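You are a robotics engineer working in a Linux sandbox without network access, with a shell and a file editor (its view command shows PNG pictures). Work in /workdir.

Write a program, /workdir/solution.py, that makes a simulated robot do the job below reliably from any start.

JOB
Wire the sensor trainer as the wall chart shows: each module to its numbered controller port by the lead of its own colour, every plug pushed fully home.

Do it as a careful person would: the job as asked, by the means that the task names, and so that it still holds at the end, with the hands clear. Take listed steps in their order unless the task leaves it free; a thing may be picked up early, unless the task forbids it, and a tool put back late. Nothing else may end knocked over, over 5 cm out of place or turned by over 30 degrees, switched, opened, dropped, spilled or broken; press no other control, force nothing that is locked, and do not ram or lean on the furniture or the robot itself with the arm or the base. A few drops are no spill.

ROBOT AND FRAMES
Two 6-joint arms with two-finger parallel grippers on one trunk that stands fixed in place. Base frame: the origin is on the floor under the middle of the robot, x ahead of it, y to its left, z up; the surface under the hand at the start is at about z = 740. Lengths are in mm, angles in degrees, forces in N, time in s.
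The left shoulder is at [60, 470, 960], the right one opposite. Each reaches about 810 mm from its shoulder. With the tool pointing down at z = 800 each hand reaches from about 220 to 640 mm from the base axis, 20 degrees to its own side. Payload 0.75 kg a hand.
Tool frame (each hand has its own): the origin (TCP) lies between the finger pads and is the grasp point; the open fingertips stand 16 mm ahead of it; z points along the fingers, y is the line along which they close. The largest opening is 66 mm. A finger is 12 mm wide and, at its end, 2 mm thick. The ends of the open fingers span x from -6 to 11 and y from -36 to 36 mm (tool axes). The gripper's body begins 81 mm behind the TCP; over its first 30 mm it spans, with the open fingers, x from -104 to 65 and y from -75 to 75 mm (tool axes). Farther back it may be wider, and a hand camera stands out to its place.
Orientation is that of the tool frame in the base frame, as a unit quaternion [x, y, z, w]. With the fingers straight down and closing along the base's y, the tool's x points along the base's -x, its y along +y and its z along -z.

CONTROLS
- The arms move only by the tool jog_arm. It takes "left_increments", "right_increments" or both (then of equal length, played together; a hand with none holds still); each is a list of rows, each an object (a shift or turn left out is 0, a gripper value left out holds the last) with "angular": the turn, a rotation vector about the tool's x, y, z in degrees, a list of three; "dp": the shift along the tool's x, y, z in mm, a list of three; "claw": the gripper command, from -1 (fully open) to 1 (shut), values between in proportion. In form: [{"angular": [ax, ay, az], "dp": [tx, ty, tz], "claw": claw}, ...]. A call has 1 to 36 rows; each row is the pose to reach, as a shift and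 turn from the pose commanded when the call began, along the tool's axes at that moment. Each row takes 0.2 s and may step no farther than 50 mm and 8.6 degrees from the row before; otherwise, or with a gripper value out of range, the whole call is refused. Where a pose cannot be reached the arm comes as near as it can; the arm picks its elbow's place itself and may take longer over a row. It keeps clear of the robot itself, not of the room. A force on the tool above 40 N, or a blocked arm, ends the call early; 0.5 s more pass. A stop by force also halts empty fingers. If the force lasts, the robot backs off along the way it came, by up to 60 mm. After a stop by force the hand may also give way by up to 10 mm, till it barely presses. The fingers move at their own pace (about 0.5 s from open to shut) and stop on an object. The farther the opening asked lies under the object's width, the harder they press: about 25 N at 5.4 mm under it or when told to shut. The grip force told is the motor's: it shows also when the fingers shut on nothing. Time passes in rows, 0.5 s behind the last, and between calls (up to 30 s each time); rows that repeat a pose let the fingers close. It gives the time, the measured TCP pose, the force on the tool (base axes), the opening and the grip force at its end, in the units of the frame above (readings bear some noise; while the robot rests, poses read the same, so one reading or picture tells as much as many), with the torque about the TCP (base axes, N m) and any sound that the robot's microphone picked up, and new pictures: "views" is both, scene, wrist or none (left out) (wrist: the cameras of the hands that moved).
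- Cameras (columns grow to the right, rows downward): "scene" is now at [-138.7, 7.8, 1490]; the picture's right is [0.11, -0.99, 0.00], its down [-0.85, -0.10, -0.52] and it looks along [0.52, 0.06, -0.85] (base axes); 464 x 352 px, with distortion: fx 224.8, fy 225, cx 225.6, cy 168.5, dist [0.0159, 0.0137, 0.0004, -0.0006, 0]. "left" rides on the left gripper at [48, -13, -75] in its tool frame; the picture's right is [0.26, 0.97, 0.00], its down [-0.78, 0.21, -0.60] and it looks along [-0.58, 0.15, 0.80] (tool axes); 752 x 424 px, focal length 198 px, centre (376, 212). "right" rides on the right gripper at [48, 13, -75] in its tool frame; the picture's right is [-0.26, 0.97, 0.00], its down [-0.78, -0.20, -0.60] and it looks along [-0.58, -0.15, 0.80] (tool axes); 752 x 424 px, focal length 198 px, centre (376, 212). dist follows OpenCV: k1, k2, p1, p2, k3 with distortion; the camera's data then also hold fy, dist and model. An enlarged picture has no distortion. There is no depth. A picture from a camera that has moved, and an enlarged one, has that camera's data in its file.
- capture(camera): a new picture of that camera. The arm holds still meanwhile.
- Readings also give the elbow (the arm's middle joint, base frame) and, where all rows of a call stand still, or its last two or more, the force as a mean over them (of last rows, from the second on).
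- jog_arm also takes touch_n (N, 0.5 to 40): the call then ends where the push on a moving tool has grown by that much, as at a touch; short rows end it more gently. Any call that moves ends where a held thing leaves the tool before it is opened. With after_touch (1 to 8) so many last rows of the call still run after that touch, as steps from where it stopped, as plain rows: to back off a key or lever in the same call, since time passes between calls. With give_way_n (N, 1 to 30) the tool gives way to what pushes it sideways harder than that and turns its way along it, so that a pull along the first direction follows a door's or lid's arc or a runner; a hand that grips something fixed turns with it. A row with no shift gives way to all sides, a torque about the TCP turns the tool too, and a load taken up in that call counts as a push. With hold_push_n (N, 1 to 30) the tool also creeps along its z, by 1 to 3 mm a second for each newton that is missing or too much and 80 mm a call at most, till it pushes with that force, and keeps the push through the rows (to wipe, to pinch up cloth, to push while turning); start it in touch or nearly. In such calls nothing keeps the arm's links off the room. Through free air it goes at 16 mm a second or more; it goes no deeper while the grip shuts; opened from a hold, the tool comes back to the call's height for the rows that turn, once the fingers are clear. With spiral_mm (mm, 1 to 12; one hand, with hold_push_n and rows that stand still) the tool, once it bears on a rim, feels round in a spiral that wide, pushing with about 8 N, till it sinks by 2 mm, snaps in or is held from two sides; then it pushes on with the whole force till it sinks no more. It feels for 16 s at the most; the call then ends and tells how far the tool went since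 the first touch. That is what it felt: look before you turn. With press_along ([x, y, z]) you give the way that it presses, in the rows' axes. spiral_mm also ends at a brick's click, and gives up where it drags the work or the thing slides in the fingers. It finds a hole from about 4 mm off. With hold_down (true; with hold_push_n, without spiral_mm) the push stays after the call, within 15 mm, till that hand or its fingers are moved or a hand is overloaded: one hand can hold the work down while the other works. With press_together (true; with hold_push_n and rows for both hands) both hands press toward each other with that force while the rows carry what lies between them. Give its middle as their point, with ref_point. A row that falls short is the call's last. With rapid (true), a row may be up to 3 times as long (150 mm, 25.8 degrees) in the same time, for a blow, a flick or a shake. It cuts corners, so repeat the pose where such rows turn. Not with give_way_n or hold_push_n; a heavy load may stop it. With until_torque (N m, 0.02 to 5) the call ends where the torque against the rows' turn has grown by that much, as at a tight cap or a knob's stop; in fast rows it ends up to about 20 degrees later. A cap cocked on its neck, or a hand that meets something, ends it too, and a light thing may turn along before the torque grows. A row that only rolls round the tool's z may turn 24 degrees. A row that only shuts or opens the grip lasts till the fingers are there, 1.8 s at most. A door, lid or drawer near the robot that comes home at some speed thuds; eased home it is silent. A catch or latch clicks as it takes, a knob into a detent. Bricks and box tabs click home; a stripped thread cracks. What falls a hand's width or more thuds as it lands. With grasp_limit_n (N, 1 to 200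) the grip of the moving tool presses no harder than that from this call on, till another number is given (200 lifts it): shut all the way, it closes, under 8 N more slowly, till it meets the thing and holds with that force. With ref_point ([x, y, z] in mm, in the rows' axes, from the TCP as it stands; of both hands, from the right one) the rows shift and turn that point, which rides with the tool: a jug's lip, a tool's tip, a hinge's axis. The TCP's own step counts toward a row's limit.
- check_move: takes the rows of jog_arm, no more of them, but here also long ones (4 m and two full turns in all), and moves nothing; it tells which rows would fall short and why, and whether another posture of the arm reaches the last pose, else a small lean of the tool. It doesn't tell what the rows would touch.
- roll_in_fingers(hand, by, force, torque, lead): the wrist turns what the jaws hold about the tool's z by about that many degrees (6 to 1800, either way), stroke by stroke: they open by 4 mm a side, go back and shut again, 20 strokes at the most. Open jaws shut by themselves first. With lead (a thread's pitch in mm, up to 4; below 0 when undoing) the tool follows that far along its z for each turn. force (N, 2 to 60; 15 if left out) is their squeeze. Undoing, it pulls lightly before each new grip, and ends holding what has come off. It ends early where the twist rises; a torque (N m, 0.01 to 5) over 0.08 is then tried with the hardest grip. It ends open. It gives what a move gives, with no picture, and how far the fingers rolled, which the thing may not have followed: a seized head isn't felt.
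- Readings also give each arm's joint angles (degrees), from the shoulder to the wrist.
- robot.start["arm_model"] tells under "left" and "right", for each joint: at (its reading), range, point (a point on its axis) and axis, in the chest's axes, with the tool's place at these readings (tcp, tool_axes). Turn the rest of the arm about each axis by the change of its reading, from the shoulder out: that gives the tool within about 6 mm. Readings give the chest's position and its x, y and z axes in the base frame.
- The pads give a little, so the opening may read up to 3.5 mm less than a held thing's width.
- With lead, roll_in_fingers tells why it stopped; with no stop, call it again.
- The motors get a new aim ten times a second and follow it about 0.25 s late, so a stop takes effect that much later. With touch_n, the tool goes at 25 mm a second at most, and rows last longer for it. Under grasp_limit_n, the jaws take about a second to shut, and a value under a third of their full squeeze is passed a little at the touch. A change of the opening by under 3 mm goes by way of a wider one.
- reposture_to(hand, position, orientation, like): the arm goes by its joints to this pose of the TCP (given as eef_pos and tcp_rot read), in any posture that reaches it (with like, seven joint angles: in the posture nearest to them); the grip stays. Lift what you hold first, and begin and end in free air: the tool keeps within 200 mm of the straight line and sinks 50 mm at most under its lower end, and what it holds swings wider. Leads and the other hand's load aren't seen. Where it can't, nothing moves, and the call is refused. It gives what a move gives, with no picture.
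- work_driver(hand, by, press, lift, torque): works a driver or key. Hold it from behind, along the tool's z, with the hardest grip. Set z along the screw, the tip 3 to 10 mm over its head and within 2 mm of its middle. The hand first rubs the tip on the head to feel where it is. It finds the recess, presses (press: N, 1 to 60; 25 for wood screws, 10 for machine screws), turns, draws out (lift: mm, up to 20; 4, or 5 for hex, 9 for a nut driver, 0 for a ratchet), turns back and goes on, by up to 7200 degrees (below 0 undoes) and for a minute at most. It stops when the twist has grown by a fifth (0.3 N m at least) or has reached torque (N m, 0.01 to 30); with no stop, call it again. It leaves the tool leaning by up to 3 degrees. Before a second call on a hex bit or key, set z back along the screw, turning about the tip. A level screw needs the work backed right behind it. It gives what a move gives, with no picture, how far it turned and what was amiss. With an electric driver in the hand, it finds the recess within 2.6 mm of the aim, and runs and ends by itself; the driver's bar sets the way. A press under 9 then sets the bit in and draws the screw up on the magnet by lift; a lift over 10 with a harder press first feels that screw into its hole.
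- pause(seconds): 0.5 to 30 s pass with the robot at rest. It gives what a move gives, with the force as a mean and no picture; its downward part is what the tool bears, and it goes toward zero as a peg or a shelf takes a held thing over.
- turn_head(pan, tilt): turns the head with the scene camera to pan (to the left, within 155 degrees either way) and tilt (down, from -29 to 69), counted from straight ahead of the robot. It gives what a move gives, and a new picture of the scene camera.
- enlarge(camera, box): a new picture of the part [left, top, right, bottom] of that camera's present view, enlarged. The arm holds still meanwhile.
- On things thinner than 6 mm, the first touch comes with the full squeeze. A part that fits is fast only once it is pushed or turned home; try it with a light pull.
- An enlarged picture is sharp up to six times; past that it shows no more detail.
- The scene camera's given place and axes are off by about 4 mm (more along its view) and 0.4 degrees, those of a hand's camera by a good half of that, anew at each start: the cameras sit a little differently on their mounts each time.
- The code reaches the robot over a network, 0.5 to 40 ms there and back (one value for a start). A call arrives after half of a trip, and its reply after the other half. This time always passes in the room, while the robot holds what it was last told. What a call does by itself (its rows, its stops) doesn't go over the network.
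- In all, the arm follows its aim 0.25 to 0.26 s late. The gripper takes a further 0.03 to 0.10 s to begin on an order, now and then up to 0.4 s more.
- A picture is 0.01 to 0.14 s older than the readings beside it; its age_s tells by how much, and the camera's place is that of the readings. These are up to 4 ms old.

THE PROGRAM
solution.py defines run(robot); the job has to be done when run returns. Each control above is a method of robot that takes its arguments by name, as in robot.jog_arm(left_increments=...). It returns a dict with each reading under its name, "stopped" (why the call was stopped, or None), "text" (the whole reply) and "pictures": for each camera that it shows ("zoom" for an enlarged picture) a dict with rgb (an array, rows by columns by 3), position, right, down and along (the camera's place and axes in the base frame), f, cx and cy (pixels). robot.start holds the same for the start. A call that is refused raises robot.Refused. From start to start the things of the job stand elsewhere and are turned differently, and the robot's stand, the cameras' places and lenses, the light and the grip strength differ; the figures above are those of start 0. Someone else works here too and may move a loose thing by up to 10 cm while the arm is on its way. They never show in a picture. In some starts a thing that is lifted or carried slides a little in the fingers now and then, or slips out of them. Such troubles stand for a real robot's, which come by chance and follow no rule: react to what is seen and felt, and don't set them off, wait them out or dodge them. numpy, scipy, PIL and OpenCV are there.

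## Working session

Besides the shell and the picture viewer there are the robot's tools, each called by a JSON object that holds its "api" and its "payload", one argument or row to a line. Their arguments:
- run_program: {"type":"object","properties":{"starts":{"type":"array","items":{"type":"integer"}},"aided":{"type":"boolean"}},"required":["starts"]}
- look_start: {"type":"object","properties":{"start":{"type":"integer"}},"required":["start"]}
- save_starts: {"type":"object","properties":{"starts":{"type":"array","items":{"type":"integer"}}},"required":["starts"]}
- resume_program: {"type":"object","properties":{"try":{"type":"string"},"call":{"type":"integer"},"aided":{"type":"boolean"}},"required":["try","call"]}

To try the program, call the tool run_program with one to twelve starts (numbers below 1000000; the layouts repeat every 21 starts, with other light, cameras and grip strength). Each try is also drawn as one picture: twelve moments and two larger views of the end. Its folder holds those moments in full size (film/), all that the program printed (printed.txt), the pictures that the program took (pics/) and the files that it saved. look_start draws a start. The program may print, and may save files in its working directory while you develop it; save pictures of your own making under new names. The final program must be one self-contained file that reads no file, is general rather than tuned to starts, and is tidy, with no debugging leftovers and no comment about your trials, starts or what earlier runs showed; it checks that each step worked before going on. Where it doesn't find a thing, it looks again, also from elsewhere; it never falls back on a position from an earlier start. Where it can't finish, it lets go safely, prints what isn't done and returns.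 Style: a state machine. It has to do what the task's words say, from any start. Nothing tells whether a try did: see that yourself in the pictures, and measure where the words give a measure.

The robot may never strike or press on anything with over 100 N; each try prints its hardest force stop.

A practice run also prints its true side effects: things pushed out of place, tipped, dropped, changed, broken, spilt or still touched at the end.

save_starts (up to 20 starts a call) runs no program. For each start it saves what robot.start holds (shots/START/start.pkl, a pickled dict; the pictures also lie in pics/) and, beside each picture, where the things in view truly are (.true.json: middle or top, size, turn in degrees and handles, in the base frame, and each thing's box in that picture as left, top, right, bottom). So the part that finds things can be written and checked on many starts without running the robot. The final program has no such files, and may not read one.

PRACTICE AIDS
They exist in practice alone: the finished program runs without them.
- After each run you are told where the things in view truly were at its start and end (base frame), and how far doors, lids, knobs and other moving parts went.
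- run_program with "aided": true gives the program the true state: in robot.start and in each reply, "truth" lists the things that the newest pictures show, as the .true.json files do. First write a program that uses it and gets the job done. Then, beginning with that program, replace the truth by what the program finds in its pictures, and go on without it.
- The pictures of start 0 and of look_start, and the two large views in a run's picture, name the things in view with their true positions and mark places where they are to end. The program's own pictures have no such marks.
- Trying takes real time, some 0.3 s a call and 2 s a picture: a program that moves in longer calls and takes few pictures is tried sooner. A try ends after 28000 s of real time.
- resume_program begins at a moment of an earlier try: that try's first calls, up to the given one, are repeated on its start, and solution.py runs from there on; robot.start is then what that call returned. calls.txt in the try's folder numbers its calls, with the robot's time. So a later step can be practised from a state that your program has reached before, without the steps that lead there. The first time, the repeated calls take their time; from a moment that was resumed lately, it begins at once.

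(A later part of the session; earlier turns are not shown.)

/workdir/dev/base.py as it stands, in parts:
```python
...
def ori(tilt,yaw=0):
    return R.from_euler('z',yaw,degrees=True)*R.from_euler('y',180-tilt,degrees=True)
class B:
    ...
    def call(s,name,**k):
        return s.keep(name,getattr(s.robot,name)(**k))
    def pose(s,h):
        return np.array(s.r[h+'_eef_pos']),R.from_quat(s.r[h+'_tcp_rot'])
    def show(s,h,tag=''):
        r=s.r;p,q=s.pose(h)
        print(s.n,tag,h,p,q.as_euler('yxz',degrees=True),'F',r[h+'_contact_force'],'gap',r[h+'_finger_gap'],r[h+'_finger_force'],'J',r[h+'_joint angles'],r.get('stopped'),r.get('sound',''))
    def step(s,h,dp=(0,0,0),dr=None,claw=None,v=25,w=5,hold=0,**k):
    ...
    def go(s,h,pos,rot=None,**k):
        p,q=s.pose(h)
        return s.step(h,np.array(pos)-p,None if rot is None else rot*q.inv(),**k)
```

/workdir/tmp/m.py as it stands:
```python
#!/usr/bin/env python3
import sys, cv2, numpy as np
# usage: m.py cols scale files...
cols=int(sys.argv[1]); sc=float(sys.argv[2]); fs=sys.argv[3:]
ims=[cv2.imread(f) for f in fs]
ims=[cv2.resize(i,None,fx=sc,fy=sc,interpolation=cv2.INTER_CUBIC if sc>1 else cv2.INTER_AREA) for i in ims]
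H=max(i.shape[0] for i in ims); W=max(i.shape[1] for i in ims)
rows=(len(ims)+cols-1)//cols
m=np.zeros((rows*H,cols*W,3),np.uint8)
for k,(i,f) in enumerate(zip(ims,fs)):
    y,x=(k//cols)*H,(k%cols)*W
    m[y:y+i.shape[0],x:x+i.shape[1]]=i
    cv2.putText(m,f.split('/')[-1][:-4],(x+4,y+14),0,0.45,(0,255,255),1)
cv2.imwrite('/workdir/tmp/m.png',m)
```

View /workdir/tmp/m.png

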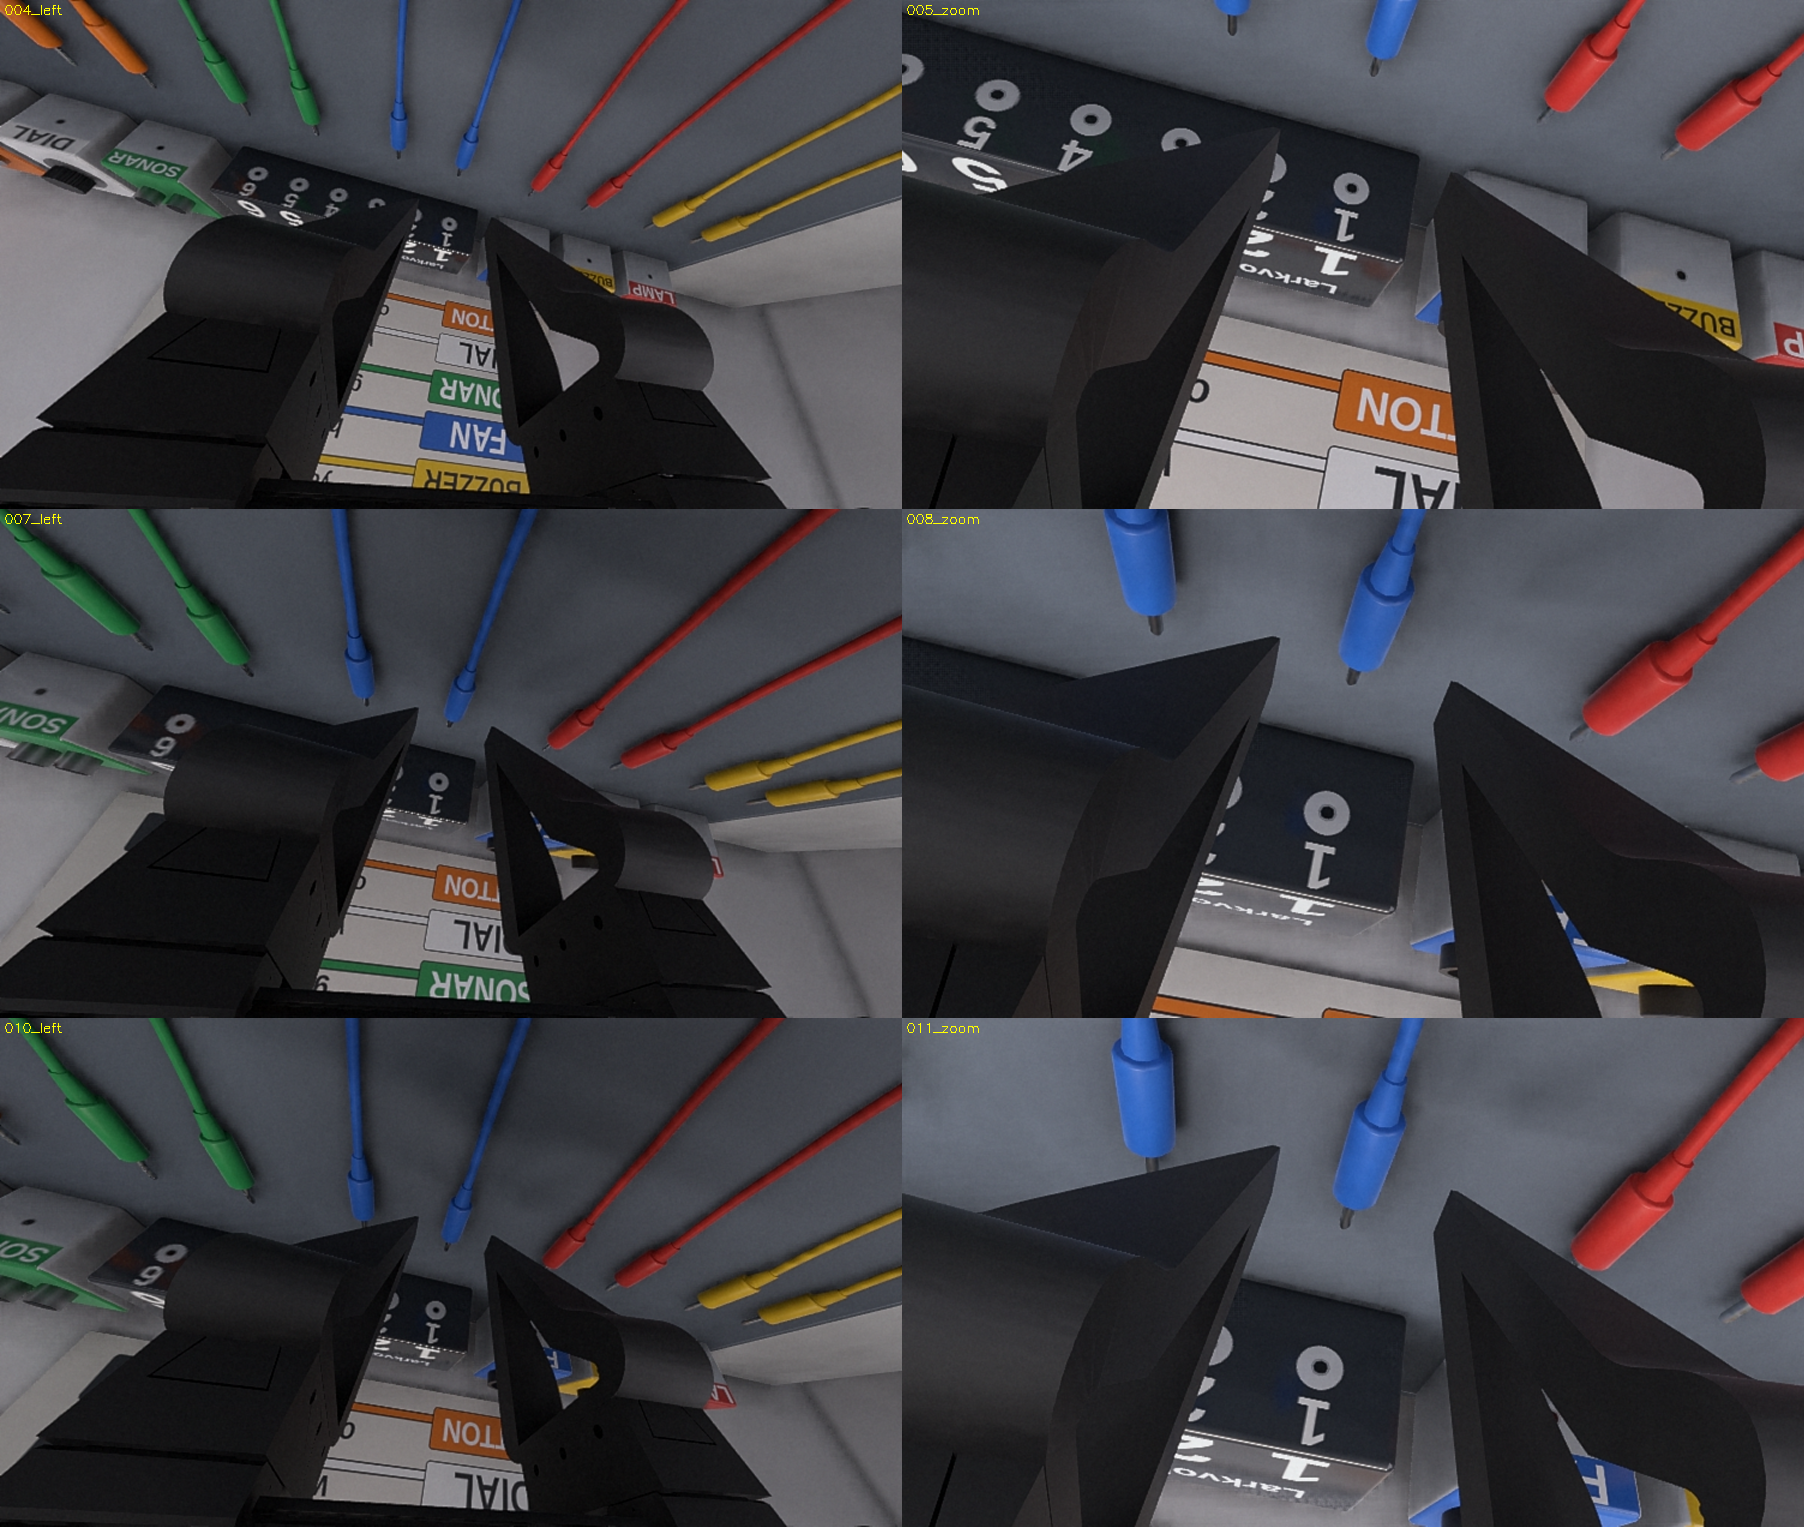

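```bash
cd /workdir; python3 - <<'E'
import cv2,numpy as np
ims=[cv2.resize(cv2.imread(f'runs/004_start0/pics/{n}_scene.png')[100:230,110:330],None,fx=4,fy=4,interpolation=cv2.INTER_CUBIC) for n in ('007','010')]
cv2.imwrite('tmp/m.png',np.hstack(ims))
E
cat > dev/geo.py <<'E'
import numpy as np, json, cv2, pickle
np.set_printoptions(precision=2,suppress=True,linewidth=150)
def load(f):
    d=json.load(open(f+'.json')); d={k:(np.array(v) if isinstance(v,list) else v) for k,v in d.items()}
    d['rgb']=cv2.imread(f+'.png')[:,:,::-1].copy(); return d
def ray(p,u,v):
    return p['along']+p['right']*(u-p['cx'])/p['f']+p['down']*(v-p['cy'])/p['f']
def hit(p,u,v,ax,val):
    d=ray(p,u,v); return p['position']+d*(val-p['position'][ax])/d[ax]
def proj(p,X):
    d=np.array(X)-p['position']; z=d@p['along']
    return np.stack([d@p['right']/z*p['f']+p['cx'],d@p['down']/z*p['f']+p['cy']],-1)
E
python3 - <<'E'
import sys; sys.path.insert(0,'/workdir/dev')
from geo import *
a,b,c=[load(f'/workdir/runs/003_start0/pics/00{i}_zoom') for i in (4,5,6)]
print('plug body front/back', hit(a,729/2,646/2,2,758),hit(a,726/2,700/2,2,758),hit(a,729/2,623/2,2,758),hit(a,852/2,646/2,2,758))
for n,(p,u,v) in dict(lampL=(a,127,557),lampR=(a,262,556),buzL=(a,298,555),buzR=(a,434,554),fanL=(a,470,553),fanR=(a,607,553),cL=(b,970-928,551),cR=(b,1507-928,546),sL=(b,1563-928,545),sR=(b,1698-928,545),bL=(c,358,1251-708),bR=(c,493,1250-708)).items():
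    print(n,hit(p,u/2,v/2,2,752))
E
```

```text
plug body front/back [483.89  63.69 758.  ] [455.89  63.57 758.  ] [496.17  64.27 758.  ] [483.93  12.84 758.  ]
lampL [537.72 326.43 752.  ]
lampR [538.35 268.25 752.  ]
buzL [538.94 252.81 752.  ]
buzR [539.56 194.12 752.  ]
fanL [540.15 178.64 752.  ]
fanR [540.21 119.39 752.  ]
cL [541.1   96.71 752.  ]
cR [ 544.2  -136.34  752.  ]
sL [ 544.8  -160.73  752.  ]
sR [ 544.85 -219.39  752.  ]
bL [ 546.85 -308.74  752.  ]
bR [ 547.48 -367.26  752.  ]
```

View /workdir/tmp/m.png

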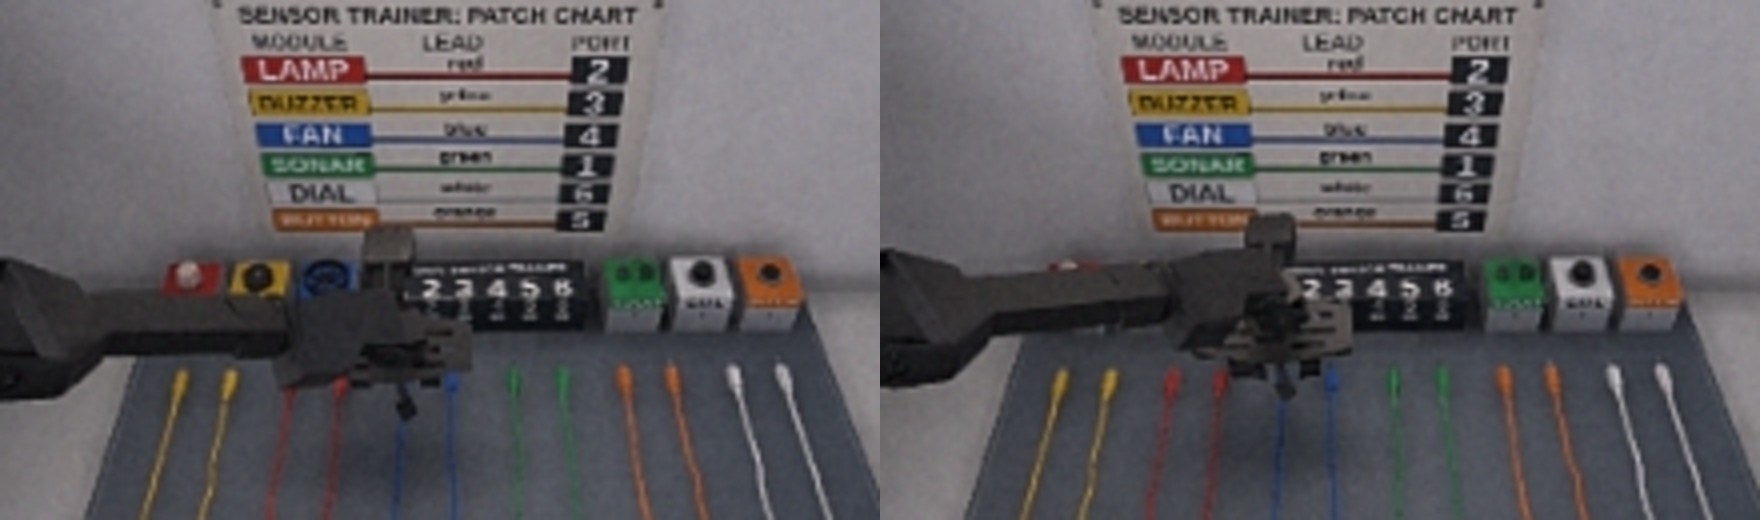

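```bash
cd /workdir; cat >> dev/base.py <<'E'
    def look(s,h,X,half=40,pic=None):
        p,q=s.pose(h); sg=1 if h=='left' else -1
        c=p+q.apply([48,-13*sg,-75]); d=np.array(X)-c
        rt=q.apply([0.255*sg,0.967,0]); dn=q.apply([-0.777,0.205*sg,-0.595]); al=q.apply([-0.576,0.152*sg,0.803])
        u=376+197.6*(d@rt)/(d@al); v=212+197.6*(d@dn)/(d@al)
        w=half*752/424
        u=np.clip(u,w,752-w); v=np.clip(v,half,424-half)
        return s.call('enlarge',camera=h,box=[int(u-w),int(v-half),int(u+w),int(v+half)])
E
cat > dev/e2.py <<'E'
def run(robot):
    b=B(robot)
    b.step('right',[0,-300,0]); b.show('right')
    b.go('left',[470,60,900],ori(0),claw=-1)
    b.go('left',[500,60,810],ori(0),views='wrist'); b.show('left')
    b.look('left',[475,71,758],50)
    for y in (260,150,40):
        b.go('left',[440,y,850],ori(45))
        b.go('left',[460,y,835],ori(45),views='wrist'); b.show('left')
        b.look('left',[545,y,785],80)
    b.go('left',[400,300,950],ori(30))
    for y in (-60,-190,-300):
        b.go('right',[440,y,850],ori(45))
        b.go('right',[460,y,835],ori(45),views='wrist'); b.show('right')
        b.look('right',[545,y,785],80)
E
cat dev/base.py dev/e2.py > solution.py
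```

```text
(no output)
```

{"api": "run_program", "payload": {
  "starts": [0]
}}

```text
start 0: the program ran to its end; ended at 28 s after 23 calls; force stops 0; side effects: none; picture: runs/005_start0/film.png
truly, at the start (base frame, mm): red patch lead middle [352.0, 161.0, 754.0]; red plug middle [473.0, 189.0, 758.0], turned -89.0 degrees; red plug middle [474.0, 137.0, 758.0], turned -89.0 degrees; yellow patch lead middle [350.0, 279.0, 754.0]; yellow plug middle [471.0, 307.0, 758.0], turned -89.0 degrees; yellow plug middle [472.0, 255.0, 758.0], turned -89.0 degrees; blue patch lead middle [355.0, 43.0, 754.0]; blue plug middle [475.0, 71.0, 758.0], turned -89.0 degrees; blue plug middle [476.0, 19.0, 758.0], turned -89.0 degrees; green patch lead middle [356.0, -75.0, 754.0]; green plug middle [477.0, -47.0, 758.0], turned -89.0 degrees; green plug middle [478.0, -99.0, 758.0], turned -89.0 degrees; white patch lead middle [360.0, -311.0, 754.0]; white plug middle [481.0, -283.0, 758.0], turned -89.0 degrees; white plug middle [482.0, -335.0, 758.0], turned -89.0 degrees; orange patch lead middle [358.0, -193.0, 754.0]
truly, at the end (base frame, mm): red patch lead middle [352.0, 161.0, 754.0]; red plug middle [473.0, 189.0, 758.0], turned -89.0 degrees; red plug middle [474.0, 137.0, 758.0], turned -89.0 degrees; yellow patch lead middle [350.0, 279.0, 754.0]; yellow plug middle [471.0, 307.0, 758.0], turned -89.0 degrees; yellow plug middle [472.0, 255.0, 758.0], turned -89.0 degrees; blue patch lead middle [355.0, 43.0, 754.0]; blue plug middle [475.0, 71.0, 758.0], turned -89.0 degrees; blue plug middle [476.0, 19.0, 758.0], turned -89.0 degrees; green patch lead middle [356.0, -75.0, 754.0]; green plug middle [477.0, -47.0,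 758.0], turned -89.0 degrees; green plug middle [478.0, -99.0, 758.0], turned -89.0 degrees; white patch lead middle [360.0, -311.0, 754.0]; white plug middle [481.0, -283.0, 758.0], turned -89.0 degrees; white plug middle [482.0, -335.0, 758.0], turned -89.0 degrees; orange patch lead middle [358.0, -193.0, 754.0]
1  right [ 274.1 -392.9 1062.9] [-179.54    0.      0.23] F [4.8, 1.8, 1.0] gap 66.0 0.0 J [19.7, -24.6, 0.0, 113.6, 0.2, 91.5, 19.4] None 
3  left [499.5  60.1 810.8] [-179.66    0.      0.11] F [-6.7, 5.0, 1.4] gap 66.0 0.0 J [42.9, 69.3, 0.0, 20.6, 0.2, 90.3, 43.0] None 
6  left [457.7 263.2 840.9] [134.61   0.18  -0.42] F [-3.6, 2.4, 2.8] gap 66.0 0.1 J [38.9, 18.8, 0.0, 125.5, -95.5, 26.4, 125.1] None 
9  left [459.1 149.3 834.3] [134.97   0.27   0.24] F [-3.9, 4.9, 2.4] gap 66.0 0.1 J [51.3, 30.1, 0.0, 105.4, -71.8, 35.8, 109.4] None 
12  left [460.7  41.8 835.1] [135.23   0.34   0.39] F [-4.1, 7.2, 1.8] gap 66.0 0.0 J [58.8, 43.3, 0.0, 79.0, -56.0, 47.0, 95.2] None 
16  right [458.4 -59.9 835.8] [134.82  -0.21  -0.09] F [-3.3, -5.7, 2.1] gap 66.0 0.0 J [58.0, 40.4, 0.0, 84.8, -59.0, 44.8, 98.3] None 
19  right [ 459.4 -193.2  842.9] [134.82   0.42   0.18] F [-3.3, -3.1, 2.8] gap 66.0 0.1 J [46.9, 24.4, 0.0, 114.1, -79.1, 31.4, 114.2] None 
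22  right [ 457.2 -302.   840.6] [134.72   0.41  -0.08] F [-3.0, -1.1, 2.5] gap 66.0 0.1 J [33.2, 16.1, 0.0, 130.6, -106.1, 23.7, 132.5] None
```

```bash
cd /workdir; cd runs/005_start0/pics; python3 /workdir/tmp/m.py 2 1.2 003_left.png 004_zoom.png 006_left.png 007_zoom.png 016_right.png 017_zoom.png
```

```text
[ WARN:0@0.009] global loadsave.cpp:275 findDecoder imread_('003_left.png'): can't open/read file: check file path/integrity
[ WARN:0@0.009] global loadsave.cpp:275 findDecoder imread_('004_zoom.png'): can't open/read file: check file path/integrity
[ WARN:0@0.009] global loadsave.cpp:275 findDecoder imread_('006_left.png'): can't open/read file: check file path/integrity
[ WARN:0@0.009] global loadsave.cpp:275 findDecoder imread_('007_zoom.png'): can't open/read file: check file path/integrity
[ WARN:0@0.009] global loadsave.cpp:275 findDecoder imread_('016_right.png'): can't open/read file: check file path/integrity
[ WARN:0@0.009] global loadsave.cpp:275 findDecoder imread_('017_zoom.png'): can't open/read file: check file path/integrity
Traceback (most recent call last):
  File "/workdir/tmp/m.py", line 6, in <module>
    ims=[cv2.resize(i,None,fx=sc,fy=sc,interpolation=cv2.INTER_CUBIC if sc>1 else cv2.INTER_AREA) for i in ims]
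         ~~~~~~~~~~^^^^^^^^^^^^^^^^^^^^^^^^^^^^^^^^^^^^^^^^^^^^^^^^^^^^^^^^^^^^^^^^^^^^^^^^^^^^^^
cv2.error: OpenCV(4.12.0) /io/opencv/modules/imgproc/src/resize.cpp:4208: error: (-215:Assertion failed) !ssize.empty() in function 'resize'
```

View /workdir/tmp/m.png

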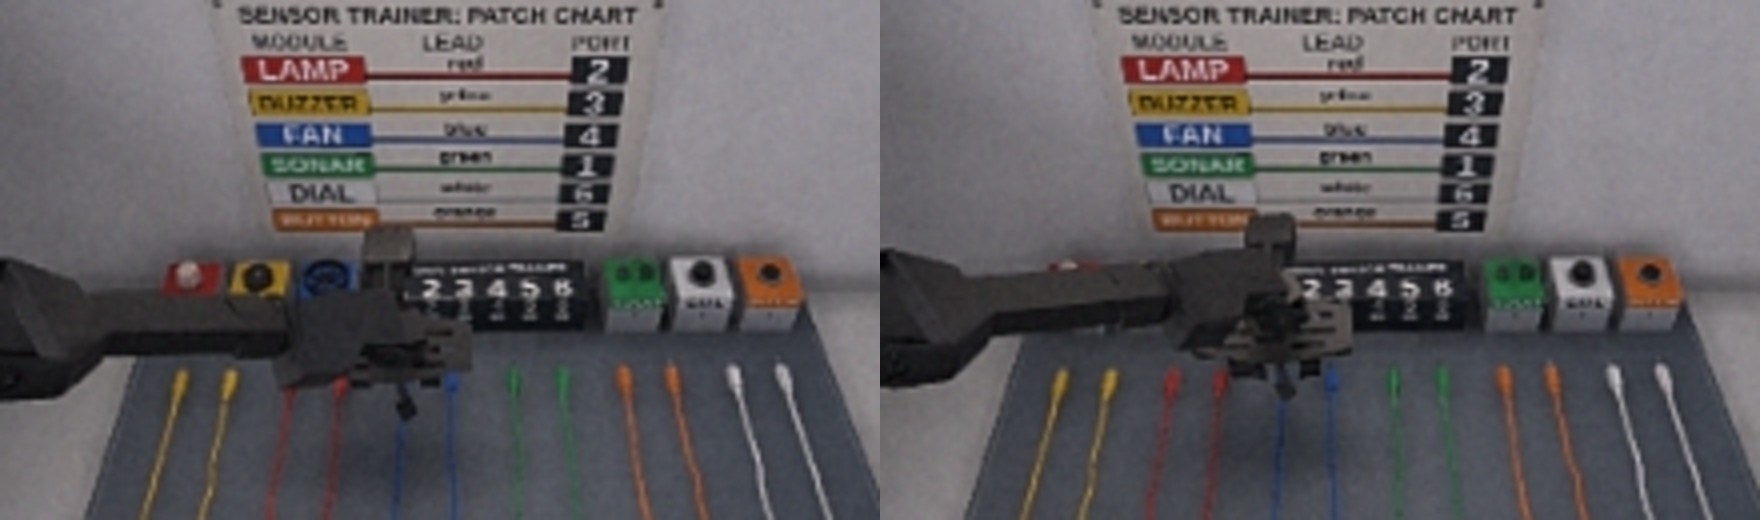

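```bash
cd /workdir; cd runs/005_start0/pics; ls *.png; cat ../calls.txt | head -8; f=($(ls *.png | grep -v ^000)); python3 /workdir/tmp/m.py 2 1.2 ${f[0]} ${f[1]} ${f[2]} ${f[3]} ${f[8]} ${f[9]}
```

```text
000_left.png
000_right.png
000_scene.png
004_left.png
005_zoom.png
007_left.png
008_zoom.png
011_left.png
012_zoom.png
014_left.png
015_zoom.png
019_right.png
021_zoom.png
023_right.png
024_zoom.png
026_right.png
027_zoom.png
1 3.1 s jog_arm
2 6.1 s jog_arm
3 7.4 s jog_arm
4 7.4 s enlarge
5 10.0 s jog_arm
6 10.7 s jog_arm
7 10.7 s enlarge
8 12.2 s jog_arm
```

View /workdir/tmp/m.png

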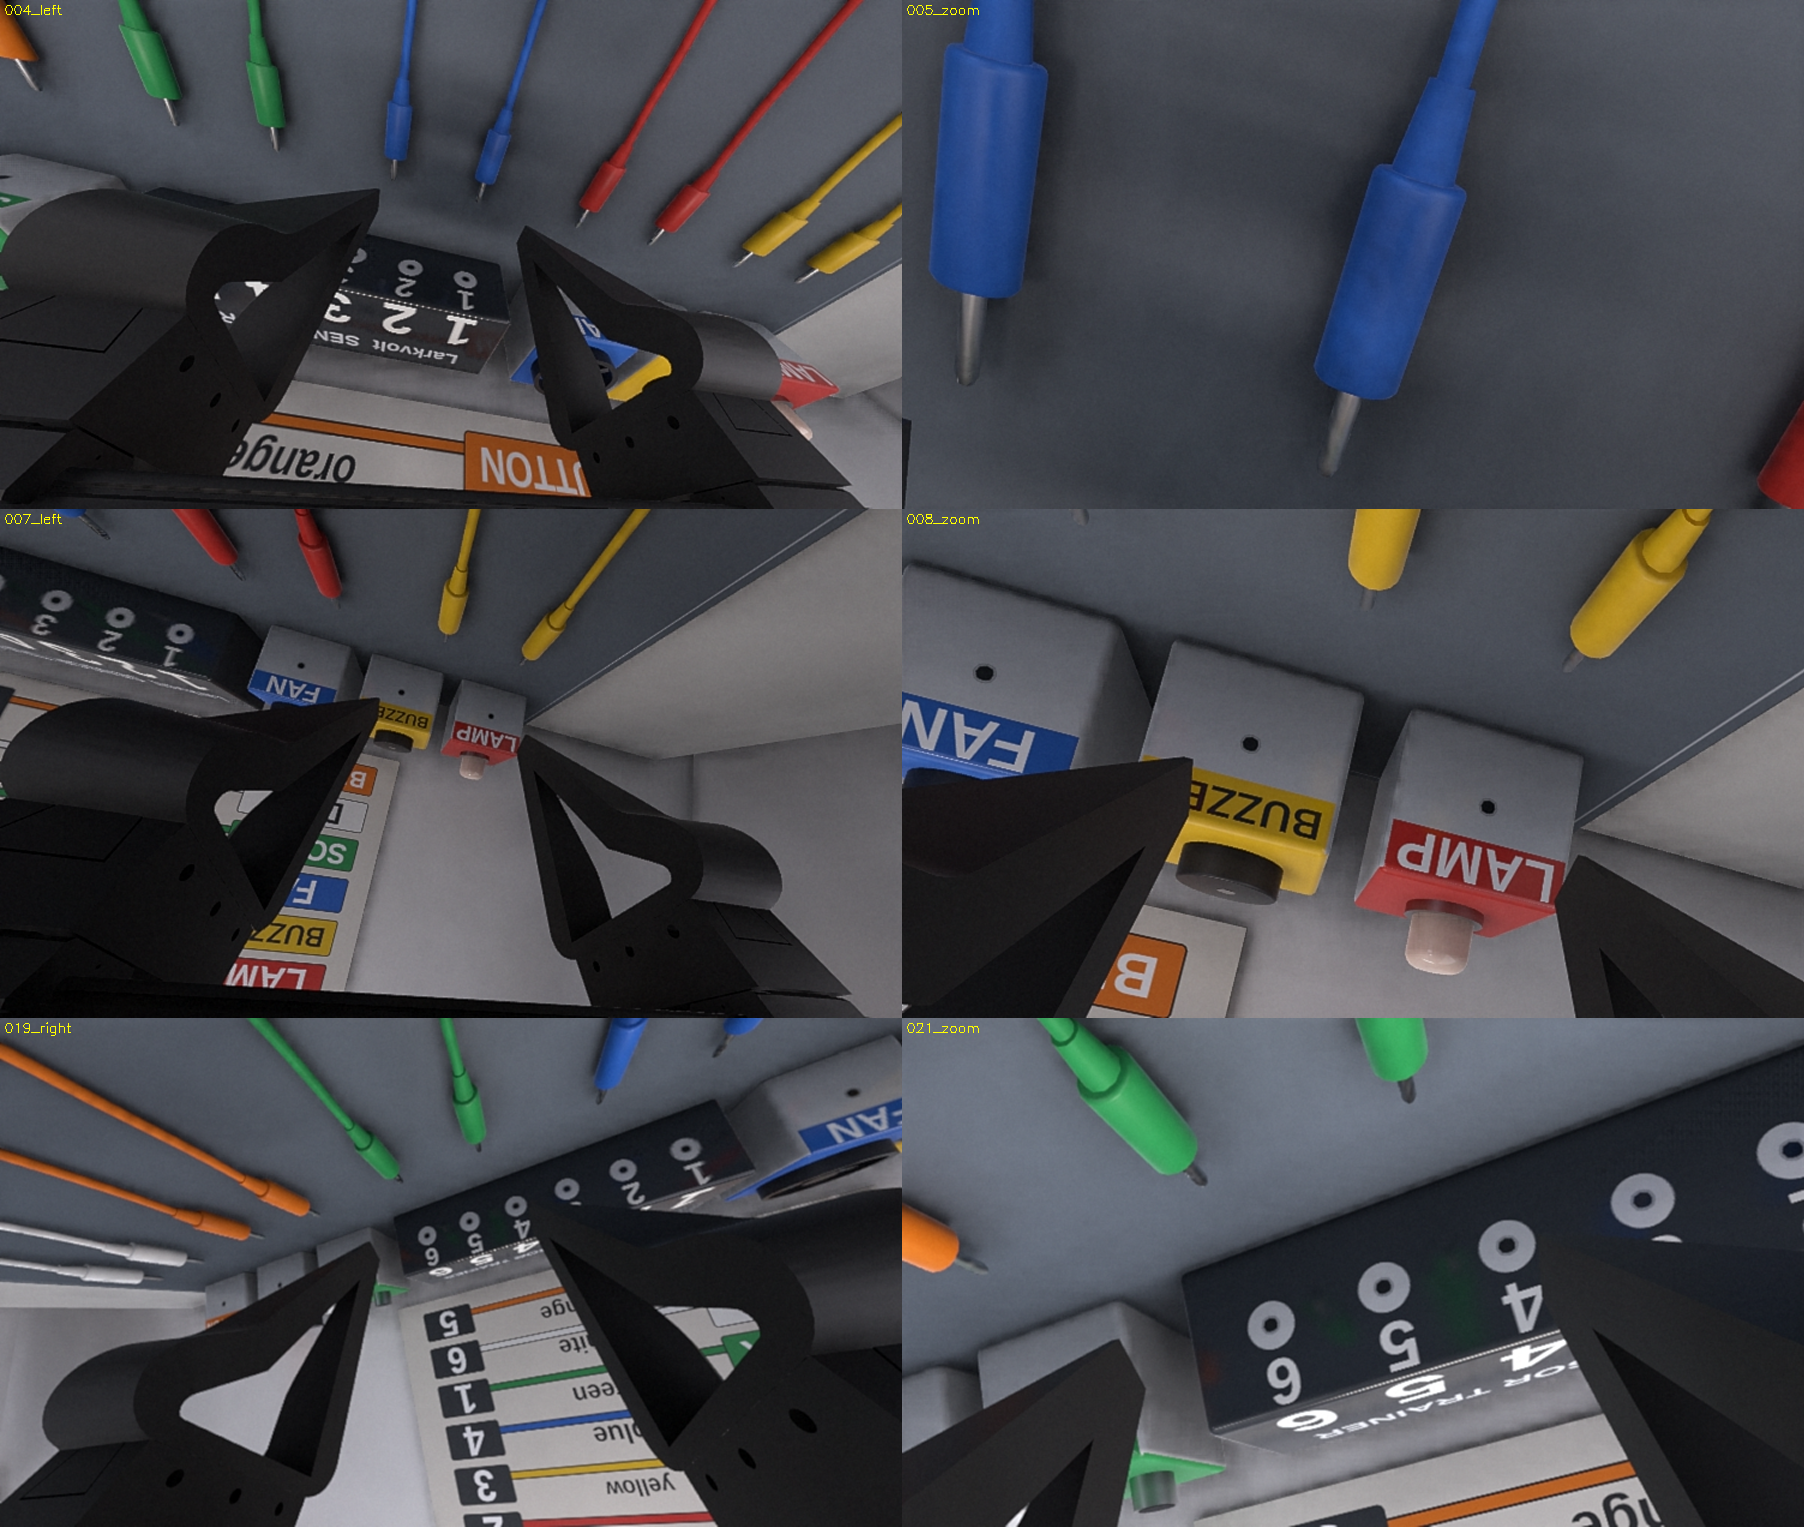

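```bash
cd /workdir; cat > dev/ba1.py <<'E'
import sys; sys.path.insert(0,'/workdir/dev')
from geo import *
from scipy.optimize import least_squares
from scipy.spatial.transform import Rotation as R
D='/workdir/runs/005_start0/pics/'
p=load(D+'004_left'); z=load(D+'005_zoom')
# rough: pin tips + holes, from the 1.2x montage
s=1/1.2
tips={-99:(178,124),-47:(277,149),19:(394,177),71:(481,200),137:(578,226),189:(649,244),255:(734,266),307:(797,282),-165:(39,89)}
xs={-99:478,-47:477,19:476,71:475,137:474,189:473,255:472,307:471,-165:479}
P=[];U=[]
for y,u in tips.items(): P.append([xs[y]+25,y+0.4,758]); U.append(np.array(u)*s)
P=np.array(P);U=np.array(U)
H=np.array([(465,280),(411,268)])*s
def cam(x):
    r=R.from_rotvec(x[:3],degrees=True); q=dict(p); q['position']=p['position']+x[3:6]
    for k in('right','down','along'): q[k]=r.apply(p[k])
    return q
def f(x):
    q=cam(x)
    return np.r_[(proj(q,P)-U).ravel(),(proj(q,[[x[6],x[8]+90,x[7]],[x[6]+.6,x[8]+54,x[7]]])-H).ravel(),0.1*(x[7]-782),x[:3]*0.05]
r=least_squares(f,[0,0,0,0,0,0,540,782,-15]); print(r.x,r.fun)
q=cam(r.x)
zz=dict(z); zz.update({k:q[k] for k in('position','right','down','along')})
for n,u in dict(tip=(1328,474),bf1=(1315,372),bf2=(1397,395),bb1=(1377,168),bb2=(1466,188),boot1=(1437,78),boot2=(1475,90),bootb1=(1394,162),bootb2=(1456,178),pin1=(1337,393),pin2=(1360,398)).items():
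    print(n,hit(zz,(u[0]-902)*s,u[1]*s,2,758))
E
python3 dev/ba1.py
```

```text
[ -2.99  -2.92  -0.23 -10.7   -1.05   9.1  545.78 781.22 -13.3 ] [ 0.08 -0.17  0.88  0.07  0.38  1.65 -1.81  0.26 -0.38 -0.27  0.61 -0.07  0.42 -0.24 -0.03 -0.44 -0.14 -0.79  0.03 -0.06 -0.03  0.06 -0.08 -0.15
 -0.15 -0.01]
tip [501.03  71.39 758.  ]
bf1 [487.25  64.89 758.  ]
bf2 [487.22  76.67 758.  ]
bb1 [461.53  64.25 758.  ]
bb2 [460.76  75.33 758.  ]
boot1 [451.03  67.59 758.  ]
boot2 [451.01  72.21 758.  ]
bootb1 [460.39  65.98 758.  ]
bootb2 [460.06  73.74 758.  ]
pin1 [489.21  68.7  758.  ]
pin2 [489.02  71.97 758.  ]
```

```bash
cd /workdir; cat > dev/rect1.py <<'E'
import sys; sys.path.insert(0,'/workdir/dev')
from geo import *
from scipy.optimize import least_squares
from scipy.spatial.transform import Rotation as R
D='/workdir/runs/005_start0/pics/'
p=load(D+'007_left'); z=load(D+'008_zoom')
s=1/1.2
yaw=np.radians(0.95); O=np.array([0,-13.3,752.])
Rt=R.from_euler('z',yaw)
def cam(p,x):
    r=R.from_rotvec(x[:3],degrees=True); q=dict(p); q['position']=p['position']+x[3:6]
    for k in('right','down','along'): q[k]=r.apply(p[k])
    return q
def zu(u,v): return np.array([(u-902)*s,(v-509)*s])
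def pu(u,v): return np.array([u*s,(v-509)*s])
def f(x):
    a,b=cam(p,x),cam(z,x); O[0]=x[6]; T=lambda v:Rt.apply(v)+O; hz=x[7]
    r=[proj(b,T([0,169,hz]))-zu(985,673),proj(b,T([0,243,hz]))-zu(1251,744),proj(b,T([0,317,hz]))-zu(1488,807)]
    r+=[3*(proj(a,T([0,y,hz]))-pu(*u)) for y,u in ((90,(180,633.5)),(54,(120.5,617)),(18,(57,601)))]
    r+=[.3*(proj(b,T([0,y,0]))-zu(*u)) for y,u in ((213,(1175,640)),(273,(1364,693)),(287,(1413,709)),(347,(1584,757)))]
    r+=[.3*(proj(b,T([0,y,x[8]]))-zu(*u)) for y,u in ((287,(1391,820)),(347,(1565,862)),(273,(1334,805)))]
    r+=[.5*(proj(b,P)-zu(*u)) for P,u in (([497,255.5,758],(1367,609)),([496,307.5,758],(1566,669)))]
    r+=[1*(proj(a,P)-pu(*u)) for P,u in (([499,137.5,758],(242,579)),([498,189.5,758],(341,608)))]
    return np.concatenate(r)
r=least_squares(f,[0,0,0,0,0,0,545,30,46]); print(r.x,r.fun)
O[0]=r.x[6]
def rect(q,y0,y1,k=4):
    Y,Z=np.meshgrid(np.arange(y1,y0,-1/k),np.arange(80,-10,-1/k))
    U=proj(q,Rt.apply(np.stack([0*Y,Y,Z],-1).reshape(-1,3))+O).reshape(*Y.shape,2).astype(np.float32)
    im=cv2.remap(q['rgb'],U[...,0]-.5,U[...,1]-.5,cv2.INTER_CUBIC)[:,:,::-1].copy()
    for zz in range(0,80,10): cv2.line(im,(0,(80-zz)*k),(15,(80-zz)*k),(0,255,255))
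    return im
cv2.imwrite('/workdir/tmp/m.png',np.vstack([rect(cam(z,r.x),-20,360),rect(cam(p,r.x),-20,360)]))
E
python3 dev/rect1.py
```

```text
[ -1.4    3.55   0.57  -2.39   0.53   5.52 546.04  25.77  37.57] [-1.3  -0.28 -2.48 -0.8  -1.79 -0.59  1.16  0.05  0.04  1.42 -0.39 -0.93 -1.72 -0.34  0.12  0.32 -1.25 -0.6   0.39 -0.02 -1.52 -0.7   1.44  0.78
  1.32  0.11  2.7   0.11  4.3   0.51  2.3   0.92 -1.01  0.58]
```

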